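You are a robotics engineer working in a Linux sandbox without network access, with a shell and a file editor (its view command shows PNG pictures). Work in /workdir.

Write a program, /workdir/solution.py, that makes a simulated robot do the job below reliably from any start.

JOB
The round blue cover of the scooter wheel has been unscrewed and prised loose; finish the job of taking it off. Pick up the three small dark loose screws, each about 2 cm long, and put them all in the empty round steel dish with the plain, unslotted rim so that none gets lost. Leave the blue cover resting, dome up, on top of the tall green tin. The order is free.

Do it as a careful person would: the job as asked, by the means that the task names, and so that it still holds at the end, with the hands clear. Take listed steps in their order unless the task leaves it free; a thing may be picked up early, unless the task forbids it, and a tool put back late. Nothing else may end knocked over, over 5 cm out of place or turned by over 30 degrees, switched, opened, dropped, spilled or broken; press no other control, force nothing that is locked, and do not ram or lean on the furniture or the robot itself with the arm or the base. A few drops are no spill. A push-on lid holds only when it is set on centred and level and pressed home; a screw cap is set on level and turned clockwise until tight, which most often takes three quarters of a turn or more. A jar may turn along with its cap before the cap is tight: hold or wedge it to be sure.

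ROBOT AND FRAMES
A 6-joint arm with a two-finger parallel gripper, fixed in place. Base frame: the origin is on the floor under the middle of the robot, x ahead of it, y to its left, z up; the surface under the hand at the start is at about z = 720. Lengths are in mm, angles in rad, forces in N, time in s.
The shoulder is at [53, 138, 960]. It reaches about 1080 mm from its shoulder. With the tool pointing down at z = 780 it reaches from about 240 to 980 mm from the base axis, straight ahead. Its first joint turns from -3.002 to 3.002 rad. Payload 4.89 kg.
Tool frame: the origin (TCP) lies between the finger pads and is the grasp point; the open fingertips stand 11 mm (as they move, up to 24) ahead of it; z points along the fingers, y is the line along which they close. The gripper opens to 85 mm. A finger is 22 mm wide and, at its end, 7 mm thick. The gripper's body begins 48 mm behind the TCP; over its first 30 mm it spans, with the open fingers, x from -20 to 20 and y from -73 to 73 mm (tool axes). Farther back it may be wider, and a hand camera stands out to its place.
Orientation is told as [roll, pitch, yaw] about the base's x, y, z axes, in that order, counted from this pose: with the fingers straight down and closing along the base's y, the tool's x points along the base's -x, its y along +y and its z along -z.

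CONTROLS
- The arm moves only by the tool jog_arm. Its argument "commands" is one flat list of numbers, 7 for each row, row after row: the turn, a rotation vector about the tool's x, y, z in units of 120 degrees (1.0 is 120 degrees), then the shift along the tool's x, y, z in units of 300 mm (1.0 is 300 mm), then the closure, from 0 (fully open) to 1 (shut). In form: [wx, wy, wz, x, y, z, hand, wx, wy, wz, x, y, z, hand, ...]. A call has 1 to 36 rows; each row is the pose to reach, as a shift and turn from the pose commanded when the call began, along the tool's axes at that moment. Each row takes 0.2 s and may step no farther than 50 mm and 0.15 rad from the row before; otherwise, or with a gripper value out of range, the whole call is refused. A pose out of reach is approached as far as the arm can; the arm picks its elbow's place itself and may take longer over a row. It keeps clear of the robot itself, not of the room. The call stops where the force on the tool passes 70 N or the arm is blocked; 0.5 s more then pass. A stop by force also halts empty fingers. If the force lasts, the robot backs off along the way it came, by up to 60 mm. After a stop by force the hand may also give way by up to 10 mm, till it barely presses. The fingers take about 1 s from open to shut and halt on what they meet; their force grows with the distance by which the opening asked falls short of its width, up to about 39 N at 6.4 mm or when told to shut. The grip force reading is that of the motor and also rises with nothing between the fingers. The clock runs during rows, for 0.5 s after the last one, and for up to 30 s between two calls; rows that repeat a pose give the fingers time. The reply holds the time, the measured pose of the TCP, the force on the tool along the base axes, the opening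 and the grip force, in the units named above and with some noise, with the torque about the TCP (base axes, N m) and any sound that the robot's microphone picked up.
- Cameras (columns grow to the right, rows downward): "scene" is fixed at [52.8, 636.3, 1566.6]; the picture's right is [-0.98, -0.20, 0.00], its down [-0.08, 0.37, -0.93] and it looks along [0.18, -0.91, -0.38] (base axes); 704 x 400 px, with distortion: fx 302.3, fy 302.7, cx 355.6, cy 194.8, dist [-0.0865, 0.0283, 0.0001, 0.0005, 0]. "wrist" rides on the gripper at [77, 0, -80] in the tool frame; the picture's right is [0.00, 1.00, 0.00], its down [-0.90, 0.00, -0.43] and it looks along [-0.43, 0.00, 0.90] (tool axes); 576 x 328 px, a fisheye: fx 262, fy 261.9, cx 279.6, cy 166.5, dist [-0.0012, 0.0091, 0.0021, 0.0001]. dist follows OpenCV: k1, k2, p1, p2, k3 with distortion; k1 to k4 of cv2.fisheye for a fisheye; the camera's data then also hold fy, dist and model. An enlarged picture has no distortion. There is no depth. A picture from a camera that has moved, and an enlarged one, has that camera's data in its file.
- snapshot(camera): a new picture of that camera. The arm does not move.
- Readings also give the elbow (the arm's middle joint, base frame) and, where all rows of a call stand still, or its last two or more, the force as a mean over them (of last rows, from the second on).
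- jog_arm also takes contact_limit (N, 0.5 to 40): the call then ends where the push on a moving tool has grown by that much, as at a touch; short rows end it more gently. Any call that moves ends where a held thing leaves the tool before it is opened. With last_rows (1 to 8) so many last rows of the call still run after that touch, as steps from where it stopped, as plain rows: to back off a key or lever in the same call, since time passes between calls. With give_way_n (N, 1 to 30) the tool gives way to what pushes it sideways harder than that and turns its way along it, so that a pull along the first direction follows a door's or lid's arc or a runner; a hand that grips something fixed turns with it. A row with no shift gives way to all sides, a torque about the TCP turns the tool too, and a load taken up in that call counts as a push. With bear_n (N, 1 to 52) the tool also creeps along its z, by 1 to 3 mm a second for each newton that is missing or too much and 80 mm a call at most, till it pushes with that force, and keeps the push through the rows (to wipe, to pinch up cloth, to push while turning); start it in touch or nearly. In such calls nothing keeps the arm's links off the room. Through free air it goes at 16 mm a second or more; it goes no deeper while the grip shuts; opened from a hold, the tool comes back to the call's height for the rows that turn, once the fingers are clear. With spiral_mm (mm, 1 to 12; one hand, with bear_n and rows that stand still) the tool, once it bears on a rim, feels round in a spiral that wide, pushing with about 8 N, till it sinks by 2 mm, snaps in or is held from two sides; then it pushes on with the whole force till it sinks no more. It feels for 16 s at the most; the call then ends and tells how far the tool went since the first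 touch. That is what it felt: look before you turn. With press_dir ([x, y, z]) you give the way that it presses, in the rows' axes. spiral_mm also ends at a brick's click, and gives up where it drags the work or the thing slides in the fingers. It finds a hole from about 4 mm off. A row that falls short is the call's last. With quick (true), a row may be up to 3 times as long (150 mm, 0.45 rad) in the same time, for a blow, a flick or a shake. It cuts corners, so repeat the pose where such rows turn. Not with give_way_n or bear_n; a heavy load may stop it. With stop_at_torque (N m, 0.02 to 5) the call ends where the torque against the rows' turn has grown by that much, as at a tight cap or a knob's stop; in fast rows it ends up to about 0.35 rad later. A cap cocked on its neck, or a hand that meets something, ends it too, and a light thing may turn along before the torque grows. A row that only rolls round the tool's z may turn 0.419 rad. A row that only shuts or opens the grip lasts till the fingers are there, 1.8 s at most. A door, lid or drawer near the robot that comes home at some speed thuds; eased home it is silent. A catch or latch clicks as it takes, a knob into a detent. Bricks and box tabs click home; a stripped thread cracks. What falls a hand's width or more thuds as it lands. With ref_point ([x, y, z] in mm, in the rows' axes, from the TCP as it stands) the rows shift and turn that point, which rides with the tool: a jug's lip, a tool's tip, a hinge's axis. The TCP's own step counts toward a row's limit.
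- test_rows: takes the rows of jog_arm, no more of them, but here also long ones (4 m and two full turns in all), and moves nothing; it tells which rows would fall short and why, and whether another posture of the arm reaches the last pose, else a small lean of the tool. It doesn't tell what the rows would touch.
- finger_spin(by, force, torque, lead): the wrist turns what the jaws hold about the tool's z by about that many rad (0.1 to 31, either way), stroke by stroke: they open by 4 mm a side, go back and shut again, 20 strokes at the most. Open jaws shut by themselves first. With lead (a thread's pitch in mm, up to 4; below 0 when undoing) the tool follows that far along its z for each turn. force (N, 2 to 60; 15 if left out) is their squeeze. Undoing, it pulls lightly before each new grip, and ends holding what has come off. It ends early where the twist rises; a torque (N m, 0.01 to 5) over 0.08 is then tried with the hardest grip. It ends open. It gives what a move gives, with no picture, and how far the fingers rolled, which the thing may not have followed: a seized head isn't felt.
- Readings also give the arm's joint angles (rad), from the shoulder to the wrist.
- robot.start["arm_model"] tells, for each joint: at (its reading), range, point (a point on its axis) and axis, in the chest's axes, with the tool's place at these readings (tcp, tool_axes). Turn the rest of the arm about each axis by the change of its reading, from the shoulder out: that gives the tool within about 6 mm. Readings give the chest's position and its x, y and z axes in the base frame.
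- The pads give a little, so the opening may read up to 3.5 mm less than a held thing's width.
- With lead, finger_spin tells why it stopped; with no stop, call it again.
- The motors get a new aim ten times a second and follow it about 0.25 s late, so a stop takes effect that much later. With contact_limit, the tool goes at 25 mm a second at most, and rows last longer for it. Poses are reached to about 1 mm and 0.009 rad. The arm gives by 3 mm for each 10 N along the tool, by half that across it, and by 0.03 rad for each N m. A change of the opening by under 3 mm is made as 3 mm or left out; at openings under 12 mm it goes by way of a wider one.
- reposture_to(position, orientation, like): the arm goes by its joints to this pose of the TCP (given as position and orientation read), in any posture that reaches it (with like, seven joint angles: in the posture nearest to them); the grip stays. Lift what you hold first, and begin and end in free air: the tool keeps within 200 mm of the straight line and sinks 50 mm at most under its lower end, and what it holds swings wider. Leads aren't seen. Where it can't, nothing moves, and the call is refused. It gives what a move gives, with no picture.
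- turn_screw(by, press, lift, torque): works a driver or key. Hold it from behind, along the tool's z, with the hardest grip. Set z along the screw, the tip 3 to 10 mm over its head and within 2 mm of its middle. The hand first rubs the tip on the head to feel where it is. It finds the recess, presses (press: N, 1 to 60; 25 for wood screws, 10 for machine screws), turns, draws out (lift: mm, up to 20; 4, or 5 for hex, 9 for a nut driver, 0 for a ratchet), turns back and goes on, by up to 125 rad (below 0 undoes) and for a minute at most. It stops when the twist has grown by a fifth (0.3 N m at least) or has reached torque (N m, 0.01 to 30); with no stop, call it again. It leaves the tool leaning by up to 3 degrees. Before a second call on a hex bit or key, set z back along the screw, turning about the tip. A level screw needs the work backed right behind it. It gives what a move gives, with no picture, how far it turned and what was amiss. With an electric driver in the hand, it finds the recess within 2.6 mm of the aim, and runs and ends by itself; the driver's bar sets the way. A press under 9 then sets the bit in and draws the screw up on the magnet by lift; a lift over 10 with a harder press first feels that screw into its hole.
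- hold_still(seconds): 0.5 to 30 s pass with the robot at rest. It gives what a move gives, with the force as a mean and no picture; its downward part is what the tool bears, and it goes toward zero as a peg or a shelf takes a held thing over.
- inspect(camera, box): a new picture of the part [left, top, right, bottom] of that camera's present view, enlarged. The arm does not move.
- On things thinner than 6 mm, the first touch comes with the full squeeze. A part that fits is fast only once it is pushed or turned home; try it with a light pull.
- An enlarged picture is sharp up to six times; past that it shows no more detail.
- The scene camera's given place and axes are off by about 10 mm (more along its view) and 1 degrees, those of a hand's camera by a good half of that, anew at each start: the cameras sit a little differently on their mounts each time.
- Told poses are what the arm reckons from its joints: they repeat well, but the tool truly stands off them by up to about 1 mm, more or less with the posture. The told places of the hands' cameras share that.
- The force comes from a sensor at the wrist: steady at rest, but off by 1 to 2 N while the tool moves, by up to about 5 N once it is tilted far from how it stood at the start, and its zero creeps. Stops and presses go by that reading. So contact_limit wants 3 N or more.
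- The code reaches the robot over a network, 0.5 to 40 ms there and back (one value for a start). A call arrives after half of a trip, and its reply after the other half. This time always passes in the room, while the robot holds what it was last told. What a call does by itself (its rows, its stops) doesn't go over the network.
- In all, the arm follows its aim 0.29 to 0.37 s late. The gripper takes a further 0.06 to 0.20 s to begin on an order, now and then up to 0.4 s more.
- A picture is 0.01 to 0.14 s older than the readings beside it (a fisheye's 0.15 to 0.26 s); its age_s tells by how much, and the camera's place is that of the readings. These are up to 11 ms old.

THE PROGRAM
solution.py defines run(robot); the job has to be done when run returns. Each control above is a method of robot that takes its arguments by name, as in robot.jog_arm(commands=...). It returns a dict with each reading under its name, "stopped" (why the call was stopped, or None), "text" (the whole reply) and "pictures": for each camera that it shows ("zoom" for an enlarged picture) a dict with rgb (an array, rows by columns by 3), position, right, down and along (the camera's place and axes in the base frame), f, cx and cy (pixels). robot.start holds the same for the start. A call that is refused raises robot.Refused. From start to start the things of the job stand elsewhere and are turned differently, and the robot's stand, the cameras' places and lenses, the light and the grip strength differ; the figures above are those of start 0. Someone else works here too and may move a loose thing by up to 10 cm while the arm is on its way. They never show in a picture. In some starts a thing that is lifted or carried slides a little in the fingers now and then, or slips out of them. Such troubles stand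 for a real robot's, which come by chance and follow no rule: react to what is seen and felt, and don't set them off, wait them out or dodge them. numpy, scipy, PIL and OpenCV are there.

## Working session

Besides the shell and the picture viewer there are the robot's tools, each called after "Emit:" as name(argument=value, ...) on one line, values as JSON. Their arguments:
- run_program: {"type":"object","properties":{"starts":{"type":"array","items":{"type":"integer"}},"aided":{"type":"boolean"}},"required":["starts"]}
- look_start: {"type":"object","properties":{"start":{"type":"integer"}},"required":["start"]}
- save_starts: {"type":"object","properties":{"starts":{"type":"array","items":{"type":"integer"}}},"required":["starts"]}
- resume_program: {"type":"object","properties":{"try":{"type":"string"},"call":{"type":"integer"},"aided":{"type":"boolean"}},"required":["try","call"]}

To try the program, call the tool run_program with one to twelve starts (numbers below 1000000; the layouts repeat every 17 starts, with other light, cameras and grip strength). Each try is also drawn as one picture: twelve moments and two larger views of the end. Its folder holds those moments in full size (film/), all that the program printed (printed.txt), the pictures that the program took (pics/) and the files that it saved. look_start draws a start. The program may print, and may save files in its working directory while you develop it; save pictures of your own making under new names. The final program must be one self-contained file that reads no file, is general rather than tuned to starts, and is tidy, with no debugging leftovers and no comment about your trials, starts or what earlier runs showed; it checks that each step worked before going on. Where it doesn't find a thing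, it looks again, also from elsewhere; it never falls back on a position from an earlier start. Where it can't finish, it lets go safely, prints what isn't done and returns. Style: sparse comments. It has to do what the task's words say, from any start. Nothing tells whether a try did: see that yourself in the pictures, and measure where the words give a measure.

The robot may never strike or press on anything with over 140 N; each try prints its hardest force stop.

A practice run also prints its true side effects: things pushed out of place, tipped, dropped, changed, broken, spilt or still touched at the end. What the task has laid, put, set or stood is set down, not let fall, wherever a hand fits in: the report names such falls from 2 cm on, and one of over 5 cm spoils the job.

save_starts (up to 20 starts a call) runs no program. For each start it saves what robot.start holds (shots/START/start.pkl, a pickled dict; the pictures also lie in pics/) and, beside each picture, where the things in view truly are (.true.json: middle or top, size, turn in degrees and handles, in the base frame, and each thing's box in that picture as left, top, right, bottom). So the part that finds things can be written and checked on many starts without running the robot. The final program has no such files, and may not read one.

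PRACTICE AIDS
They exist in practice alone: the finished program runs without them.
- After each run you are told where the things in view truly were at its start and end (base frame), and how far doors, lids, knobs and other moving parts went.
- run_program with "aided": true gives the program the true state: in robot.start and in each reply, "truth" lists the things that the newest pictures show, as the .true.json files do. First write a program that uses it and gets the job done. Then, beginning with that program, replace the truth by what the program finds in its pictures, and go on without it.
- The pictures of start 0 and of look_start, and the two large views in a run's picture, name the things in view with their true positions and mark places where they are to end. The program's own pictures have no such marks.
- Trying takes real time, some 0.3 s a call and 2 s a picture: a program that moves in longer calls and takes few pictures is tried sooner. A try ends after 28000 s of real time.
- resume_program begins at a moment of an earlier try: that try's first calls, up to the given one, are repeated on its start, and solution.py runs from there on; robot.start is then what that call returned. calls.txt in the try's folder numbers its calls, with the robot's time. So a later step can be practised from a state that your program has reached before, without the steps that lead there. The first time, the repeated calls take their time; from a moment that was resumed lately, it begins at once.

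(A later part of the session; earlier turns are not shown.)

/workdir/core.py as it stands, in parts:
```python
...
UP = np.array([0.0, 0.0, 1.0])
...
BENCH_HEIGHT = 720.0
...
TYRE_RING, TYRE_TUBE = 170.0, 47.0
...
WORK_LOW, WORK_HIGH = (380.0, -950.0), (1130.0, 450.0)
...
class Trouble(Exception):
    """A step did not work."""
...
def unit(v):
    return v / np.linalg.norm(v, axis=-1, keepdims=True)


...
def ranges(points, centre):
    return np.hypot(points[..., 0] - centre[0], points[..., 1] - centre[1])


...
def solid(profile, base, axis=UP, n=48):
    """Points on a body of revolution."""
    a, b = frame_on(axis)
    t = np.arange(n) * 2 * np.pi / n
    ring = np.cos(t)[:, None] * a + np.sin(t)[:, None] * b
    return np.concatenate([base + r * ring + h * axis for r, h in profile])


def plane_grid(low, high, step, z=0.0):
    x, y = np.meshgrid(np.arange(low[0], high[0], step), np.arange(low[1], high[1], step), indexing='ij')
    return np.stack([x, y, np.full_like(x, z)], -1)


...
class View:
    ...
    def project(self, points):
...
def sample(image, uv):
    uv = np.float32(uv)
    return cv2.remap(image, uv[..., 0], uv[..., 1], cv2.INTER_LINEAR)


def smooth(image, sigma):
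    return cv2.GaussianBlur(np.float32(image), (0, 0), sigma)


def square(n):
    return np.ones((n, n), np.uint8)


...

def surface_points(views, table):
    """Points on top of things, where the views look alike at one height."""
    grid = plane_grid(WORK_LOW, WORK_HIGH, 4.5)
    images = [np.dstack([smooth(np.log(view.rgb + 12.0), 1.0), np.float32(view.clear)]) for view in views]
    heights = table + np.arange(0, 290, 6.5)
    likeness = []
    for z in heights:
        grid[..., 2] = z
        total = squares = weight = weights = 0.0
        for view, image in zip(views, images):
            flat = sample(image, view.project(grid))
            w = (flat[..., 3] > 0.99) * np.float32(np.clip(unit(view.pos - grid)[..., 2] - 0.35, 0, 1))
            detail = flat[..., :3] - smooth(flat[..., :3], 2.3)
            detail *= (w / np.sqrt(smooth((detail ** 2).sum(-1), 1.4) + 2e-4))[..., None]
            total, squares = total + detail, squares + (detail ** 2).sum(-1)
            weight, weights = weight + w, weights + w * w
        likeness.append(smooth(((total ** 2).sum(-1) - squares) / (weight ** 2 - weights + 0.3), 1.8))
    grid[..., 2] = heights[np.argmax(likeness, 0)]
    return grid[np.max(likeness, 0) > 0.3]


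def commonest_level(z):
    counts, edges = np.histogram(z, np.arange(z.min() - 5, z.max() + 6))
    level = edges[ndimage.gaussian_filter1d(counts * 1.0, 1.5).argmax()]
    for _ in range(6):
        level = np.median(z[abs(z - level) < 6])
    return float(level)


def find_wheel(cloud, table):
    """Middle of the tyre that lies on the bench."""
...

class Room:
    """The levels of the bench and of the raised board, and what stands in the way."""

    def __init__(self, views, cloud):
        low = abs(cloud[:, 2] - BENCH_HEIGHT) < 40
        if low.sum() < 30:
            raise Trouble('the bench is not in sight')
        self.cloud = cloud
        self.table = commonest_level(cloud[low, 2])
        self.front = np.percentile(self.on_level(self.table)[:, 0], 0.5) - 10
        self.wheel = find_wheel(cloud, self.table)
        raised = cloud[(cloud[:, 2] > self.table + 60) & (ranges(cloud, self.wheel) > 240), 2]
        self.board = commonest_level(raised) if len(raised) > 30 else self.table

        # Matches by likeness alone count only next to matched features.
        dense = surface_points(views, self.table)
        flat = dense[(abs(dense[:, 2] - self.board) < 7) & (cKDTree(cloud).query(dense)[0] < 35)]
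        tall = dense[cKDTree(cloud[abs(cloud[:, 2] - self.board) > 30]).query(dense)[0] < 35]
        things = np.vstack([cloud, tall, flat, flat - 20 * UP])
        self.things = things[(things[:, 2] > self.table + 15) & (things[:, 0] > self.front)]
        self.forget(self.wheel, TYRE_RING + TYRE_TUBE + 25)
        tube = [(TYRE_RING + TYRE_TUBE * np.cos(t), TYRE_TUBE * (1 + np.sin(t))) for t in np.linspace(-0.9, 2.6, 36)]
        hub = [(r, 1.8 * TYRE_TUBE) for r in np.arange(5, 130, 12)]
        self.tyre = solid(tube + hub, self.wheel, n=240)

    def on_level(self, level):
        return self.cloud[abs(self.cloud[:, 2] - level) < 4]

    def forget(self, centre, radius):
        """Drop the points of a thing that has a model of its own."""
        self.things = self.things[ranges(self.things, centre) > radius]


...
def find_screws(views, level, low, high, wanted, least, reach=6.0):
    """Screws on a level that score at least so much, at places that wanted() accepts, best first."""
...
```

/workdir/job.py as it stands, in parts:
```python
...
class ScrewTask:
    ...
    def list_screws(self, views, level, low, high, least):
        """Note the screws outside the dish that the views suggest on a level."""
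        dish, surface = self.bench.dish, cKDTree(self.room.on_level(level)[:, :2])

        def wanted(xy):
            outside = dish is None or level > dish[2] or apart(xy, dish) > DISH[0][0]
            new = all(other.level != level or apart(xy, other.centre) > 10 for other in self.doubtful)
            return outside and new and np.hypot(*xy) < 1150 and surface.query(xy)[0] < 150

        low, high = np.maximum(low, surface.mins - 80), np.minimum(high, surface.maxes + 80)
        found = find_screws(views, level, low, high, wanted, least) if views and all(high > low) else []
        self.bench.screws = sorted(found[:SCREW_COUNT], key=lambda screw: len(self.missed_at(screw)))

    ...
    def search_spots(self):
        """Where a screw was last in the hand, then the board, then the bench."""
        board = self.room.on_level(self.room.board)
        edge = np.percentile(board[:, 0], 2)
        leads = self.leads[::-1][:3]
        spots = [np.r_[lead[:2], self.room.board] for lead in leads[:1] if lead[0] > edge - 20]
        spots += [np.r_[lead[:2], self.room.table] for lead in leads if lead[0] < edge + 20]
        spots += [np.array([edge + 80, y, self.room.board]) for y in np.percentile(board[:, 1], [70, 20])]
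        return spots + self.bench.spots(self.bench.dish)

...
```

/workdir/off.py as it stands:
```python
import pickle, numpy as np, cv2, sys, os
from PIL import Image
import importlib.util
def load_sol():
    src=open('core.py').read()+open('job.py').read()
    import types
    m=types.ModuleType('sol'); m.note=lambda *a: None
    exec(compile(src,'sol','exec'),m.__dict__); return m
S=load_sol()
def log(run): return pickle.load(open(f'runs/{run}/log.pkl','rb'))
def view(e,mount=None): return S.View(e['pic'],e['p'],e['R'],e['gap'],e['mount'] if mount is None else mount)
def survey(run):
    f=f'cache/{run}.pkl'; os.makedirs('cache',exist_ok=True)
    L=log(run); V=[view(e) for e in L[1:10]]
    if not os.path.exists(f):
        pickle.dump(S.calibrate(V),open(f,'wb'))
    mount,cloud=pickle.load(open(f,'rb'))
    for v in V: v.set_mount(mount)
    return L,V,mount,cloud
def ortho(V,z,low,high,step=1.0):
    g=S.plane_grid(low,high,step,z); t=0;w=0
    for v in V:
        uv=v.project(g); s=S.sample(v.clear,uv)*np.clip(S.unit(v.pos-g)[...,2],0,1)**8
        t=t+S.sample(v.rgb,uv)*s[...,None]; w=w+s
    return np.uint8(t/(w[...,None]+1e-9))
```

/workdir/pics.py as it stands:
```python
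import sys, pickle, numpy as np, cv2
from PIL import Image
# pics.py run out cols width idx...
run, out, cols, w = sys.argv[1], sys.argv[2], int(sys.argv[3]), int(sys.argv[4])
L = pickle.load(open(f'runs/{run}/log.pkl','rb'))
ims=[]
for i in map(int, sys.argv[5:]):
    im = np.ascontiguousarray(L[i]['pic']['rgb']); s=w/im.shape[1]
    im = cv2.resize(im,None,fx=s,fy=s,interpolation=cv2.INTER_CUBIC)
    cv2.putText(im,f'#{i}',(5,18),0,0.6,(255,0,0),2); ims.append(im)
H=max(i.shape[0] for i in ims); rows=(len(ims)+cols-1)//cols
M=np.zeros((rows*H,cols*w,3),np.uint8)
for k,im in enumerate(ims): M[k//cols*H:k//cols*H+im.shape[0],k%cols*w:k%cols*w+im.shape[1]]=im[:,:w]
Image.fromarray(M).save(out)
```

```bash
cd /workdir && cat > t5.py <<'E'
from off import *
import glob
from multiprocessing import Pool
def f(run):
    L,V,mount,cloud=survey(run)
    table=S.commonest_level(cloud[abs(cloud[:,2]-720)<40,2]); wheel=S.find_wheel(cloud,table)
    dense=S.surface_points(V,table)
    pickle.dump((dense,table,wheel),open(f'cache/{run}_d.pkl','wb'))
    r=cloud[(cloud[:,2]>table+60)&(S.ranges(cloud,wheel)>240)]
    d=dense[(dense[:,2]>table+60)&(S.ranges(dense,wheel)>240)]
    b=np.arange(828,885,4)
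    hs=table+np.arange(0,290,6.5); hs=hs[(hs>828)&(hs<885)]
    return f"{run[4:]:8} n={len(cloud)} t={table:.1f} {np.histogram(r[:,2],b)[0]} dense {[int(np.sum(abs(d[:,2]-h)<1)) for h in hs]} max {np.bincount(np.int32(np.round((d[:,2]-table)/6.5))).argmax()*6.5+table:.0f}"
if __name__=='__main__':
    runs=[os.path.basename(d) for d in sorted(glob.glob('runs/00[678]_*'))]
    for l in Pool(4).map(f,runs): print(l)
E
nproc; python3 t5.py; python3 pics.py 008_start14 v/a.png 2 780 9 7
```

```text
2
start0   n=2954 t=719.9 [  3   0  10  13  99 276 104  39  56  39  14  15  20  10] dense [408, 512, 880, 2225, 1372, 797, 457, 236, 124] max 850
start1   n=1855 t=720.6 [  1   4   7  21  38 142  78  46  48  45  12  17   8  11] dense [468, 555, 848, 2163, 1303, 869, 516, 216, 132] max 851
start2   n=3237 t=719.7 [  8   5   7  19  65 283 102  44  53  59  18  23  21  14] dense [457, 547, 835, 2125, 1423, 857, 540, 253, 139] max 850
start3   n=1639 t=720.3 [  2   6   4  21  38 110  53  41  56  38  19  14  14   9] dense [402, 483, 803, 2171, 1265, 727, 483, 264, 139] max 850
start4   n=1773 t=722.0 [  4   1   2   8  31 105  62  41  51  72  30  22  15  12] dense [470, 631, 1067, 2163, 1315, 916, 555, 303, 173] max 852
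start5   n=1686 t=719.6 [ 0  1  4  8 26 83 44 31 38 40 21 12 17 13] dense [405, 504, 762, 1773, 1151, 766, 415, 236, 159] max 850
start6   n=1939 t=720.9 [  7   7  11  16  56 126  73  31  51  42  14  10  15  14] dense [468, 551, 939, 2069, 1370, 789, 571, 343, 210] max 851
start7   n=2150 t=719.9 [ 8  5  6 23 48 98 54 26 47 39 21 11 17  8] dense [459, 536, 767, 1727, 975, 568, 353, 235, 183] max 850
start8   n=2427 t=720.8 [  4   3   3  11  27 100  54  46  47  45  23  10  18   8] dense [450, 536, 825, 1732, 1033, 707, 401, 222, 169] max 851
start10  n=2271 t=719.6 [ 8 11  3 13 41 89 63 40 48 32 13  8 19 11] dense [455, 510, 731, 1656, 1030, 587, 409, 249, 164] max 850
start11  n=2084 t=718.6 [  2   4  12  21  52 112  47  49  49  41  34  26   9  11] dense [441, 633, 972, 2056, 1474, 1152, 610, 352, 188] max 849
start12  n=1928 t=719.5 [  1   9   7  15  42 126  60  56  53  62  20  11  16  15] dense [456, 591, 842, 2228, 1384, 918, 630, 329, 140] max 849
start13  n=2942 t=720.9 [  3   4  11  25 106 253  98  46  47  52  18  19  31  14] dense [455, 660, 1068, 2047, 1366, 964, 529, 296, 144] max 851
start14  n=1277 t=720.0 [ 1  2  3  8 21 28 39 28 31 40 50 12 19 23] dense [439, 500, 738, 1656, 790, 624, 413, 220, 186] max 850
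start15  n=1886 t=720.6 [ 4  8  8 15 24 65 57 37 36 49 24 13 18 16] dense [444, 613, 923, 2139, 1544, 1041, 553, 313, 165] max 851
start16  n=1506 t=719.0 [ 4  4  9 23 39 81 46 38 43 56 16 10 12 10] dense [535, 557, 809, 1896, 1464, 1041, 623, 372, 192] max 849
start4   n=1797 t=721.0 [  2   5   5  10  25 108  59  32  39  70  23  19  19  17] dense [449, 640, 965, 2163, 1339, 967, 567, 321, 162] max 851
start7   n=2161 t=719.6 [ 9  9  7 13 52 78 44 39 40 25 20 12 11  7] dense [480, 527, 815, 1691, 956, 537, 333, 216, 197] max 850
start9   n=2453 t=720.3 [  3   3  13  24 127 432 147  62  59  52  17  11  13  22] dense [431, 556, 964, 2618, 1620, 1160, 649, 397, 275] max 850
```

View /workdir/v/a.png

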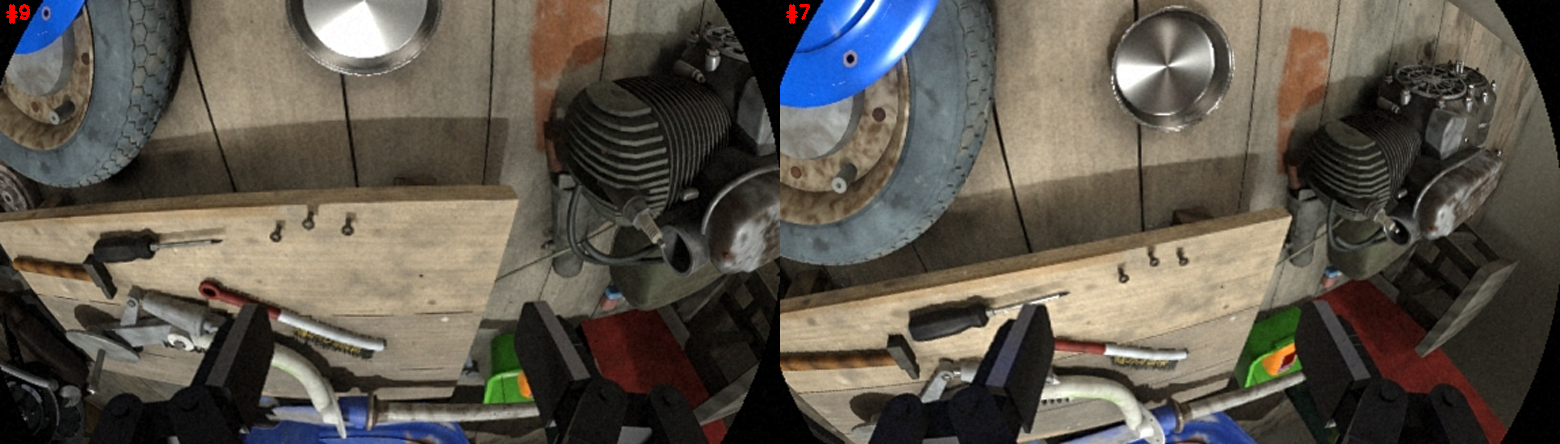

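```bash
cd /workdir && python3 - <<'E'
s=open('core.py').read()
a=s.index('def surface_points('); b=s.index('def commonest_level(')
s=s[:a]+'''def likeness_at(views, grid, heights):
    """For each height, how alike the views look at the places of the grid."""
    images = [np.dstack([smooth(np.log(view.rgb + 12.0), 1.0), np.float32(view.clear)]) for view in views]
    likeness = []
    for height in heights:
        level = grid + height * UP
        total = squares = weight = weights = 0.0
        for view, image in zip(views, images):
            flat = sample(image, view.project(level))
            w = (flat[..., 3] > 0.99) * np.float32(np.clip(unit(view.pos - level)[..., 2] - 0.35, 0, 1))
            detail = flat[..., :3] - smooth(flat[..., :3], 2.3)
            detail *= (w / np.sqrt(smooth((detail ** 2).sum(-1), 1.4) + 2e-4))[..., None]
            total, squares = total + detail, squares + (detail ** 2).sum(-1)
            weight, weights = weight + w, weights + w * w
        likeness.append(smooth(((total ** 2).sum(-1) - squares) / (weight ** 2 - weights + 0.3), 1.8))
    return np.array(likeness)


def find_surfaces(views, table):
    """Points on top of things, and points on the largest level surface well above the bench."""
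    grid, heights = plane_grid(WORK_LOW, WORK_HIGH, 4.5), table + np.arange(0, 290, 6.5)
    likeness = likeness_at(views, grid, heights)
    best, sure = likeness.argmax(0), likeness.max(0) > 0.3
    tops = (grid + heights[best][..., None] * UP)[sure]
    index = np.argmax(np.bincount(best[sure], minlength=len(heights)) * (heights > table + 60))
    parts = ndimage.label(ndimage.binary_opening(sure & (abs(best - index) <= 1), square(3)))[0]
    board = (parts > 0) & (np.bincount(parts.ravel())[parts] > 150)
    if not board.any():
        raise Trouble('the raised board is not in sight')
    steps = np.linspace(-6, 6, 7)
    a, b, _ = np.polyfit(steps, likeness_at(views, grid, heights[index] + steps)[:, board].mean(1), 2)
    return tops, grid[board] + (heights[index] + np.clip(-b / (2 * a), -6, 6)) * UP


'''+s[b:]
a=s.index('class Room:'); b=s.index('    def forget(')
s=s[:a]+'''class Room:
    """The levels of the bench and of the raised board, and what stands in the way."""

    def __init__(self, views, cloud):
        low = abs(cloud[:, 2] - BENCH_HEIGHT) < 40
        if low.sum() < 30:
            raise Trouble('the bench is not in sight')
        self.table = commonest_level(cloud[low, 2])
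        tops, board = find_surfaces(views, self.table)
        self.board = float(board[0, 2])
        self.surfaces = {self.table: cloud[abs(cloud[:, 2] - self.table) < 4], self.board: board}
        self.front = np.percentile(self.surfaces[self.table][:, 0], 0.5) - 10
        self.wheel = find_wheel(cloud, self.table)

        # Matches by likeness alone count only next to matched features.
        tops = tops[cKDTree(cloud[abs(cloud[:, 2] - self.board) > 30]).query(tops)[0] < 35]
        things = np.vstack([cloud, tops, board, board - 20 * UP])
        self.things = things[(things[:, 2] > self.table + 15) & (things[:, 0] > self.front)]
        self.forget(self.wheel, TYRE_RING + TYRE_TUBE + 25)
        tube = [(TYRE_RING + TYRE_TUBE * np.cos(t), TYRE_TUBE * (1 + np.sin(t))) for t in np.linspace(-0.9, 2.6, 60)]
        hub = [(r, 1.8 * TYRE_TUBE) for r in np.arange(5, 130, 12)]
        self.tyre = solid(tube + hub, self.wheel, n=300)

'''+s[b:]
open('core.py','w').write(s)
j=open('job.py').read()
j=j.replace("self.room.on_level(level)","self.room.surfaces[level]").replace("self.room.on_level(self.room.board)","self.room.surfaces[self.room.board]")
open('job.py','w').write(j)
E
cat > t6.py <<'E'
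from off import *
import glob
from multiprocessing import Pool
def f(run):
    L,V,mount,cloud=survey(run)
    room=S.Room(V,cloud); top=room.board
    low,high=(380,-950),(1130,450); k=3.6
    im=np.ascontiguousarray(ortho(V,top,low,high,k))
    for p in room.things[np.argsort(room.things[:,2])]:
        c=cv2.applyColorMap(np.uint8([[min(255,(p[2]-720))]]),cv2.COLORMAP_JET)[0,0][::-1].tolist()
        if abs(p[2]-top)<1e-6: c=(255,0,255)
        cv2.circle(im,(int((p[1]-low[1])/k),int((p[0]-low[0])/k)),0,c,-1)
    sc=S.find_screws(V,top,(760,-200),(1050,250),lambda xy:True,0.55)
    cv2.putText(im,run[4:],(3,15),0,.5,(255,255,0),1)
    return f"{run[4:]:8} t={room.table:.1f} b={top:.1f} edge {np.percentile(room.surfaces[top][:,0],2):.0f} {[(s.centre[:2].round().tolist(),round(s.score,2)) for s in sc]}",im
if __name__=='__main__':
    runs=[os.path.basename(d) for d in sorted(glob.glob('runs/00[678]_*'))]
    R=Pool(2).map(f,runs)
    for l,_ in R: print(l)
    ims=[i for _,i in R][:16]
    Image.fromarray(np.vstack([np.hstack(ims[k:k+4]) for k in range(0,16,4)])).save('v/a.png')
E
python3 t6.py
```

```text
start0   t=719.9 b=850.5 edge 844 [([897.0, 60.0], 0.7), ([908.0, -8.0], 0.68), ([838.0, 124.0], 0.63)]
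start1   t=720.6 b=851.2 edge 826 [([858.0, 133.0], 0.64), ([899.0, 46.0], 0.63), ([862.0, 183.0], 0.55)]
start2   t=719.7 b=810.3 edge 456 []
start3   t=720.3 b=851.0 edge 826 [([908.0, -72.0], 0.7), ([878.0, 66.0], 0.63), ([879.0, -68.0], 0.63)]
start4   t=722.0 b=852.1 edge 826 [([907.0, -29.0], 0.71), ([899.0, 51.0], 0.69), ([867.0, 27.0], 0.64)]
start5   t=719.6 b=810.7 edge 479 [([1044.0, -133.0], 0.58)]
start6   t=720.9 b=851.5 edge 834 [([852.0, 72.0], 0.56)]
start7   t=719.9 b=810.9 edge 470 []
start8   t=720.8 b=811.4 edge 479 []
start10  t=719.6 b=811.0 edge 461 []
start11  t=718.6 b=809.6 edge 398 []
start12  t=719.5 b=850.5 edge 830 [([862.0, 37.0], 0.7), ([841.0, 146.0], 0.68), ([895.0, -47.0], 0.66)]
start13  t=720.9 b=851.1 edge 826 [([870.0, 129.0], 0.6), ([906.0, 146.0], 0.57)]
start14  t=720.0 b=812.4 edge 470 []
start15  t=720.6 b=811.6 edge 420 []
start16  t=719.0 b=810.5 edge 456 []
start4   t=721.0 b=851.5 edge 826 [([899.0, 51.0], 0.69), ([906.0, -29.0], 0.68), ([867.0, 27.0], 0.65)]
start7   t=719.6 b=810.8 edge 470 []
start9   t=720.3 b=851.3 edge 776 [([813.0, -0.0], 0.64), ([895.0, 87.0], 0.62), ([800.0, -78.0], 0.59)]
```

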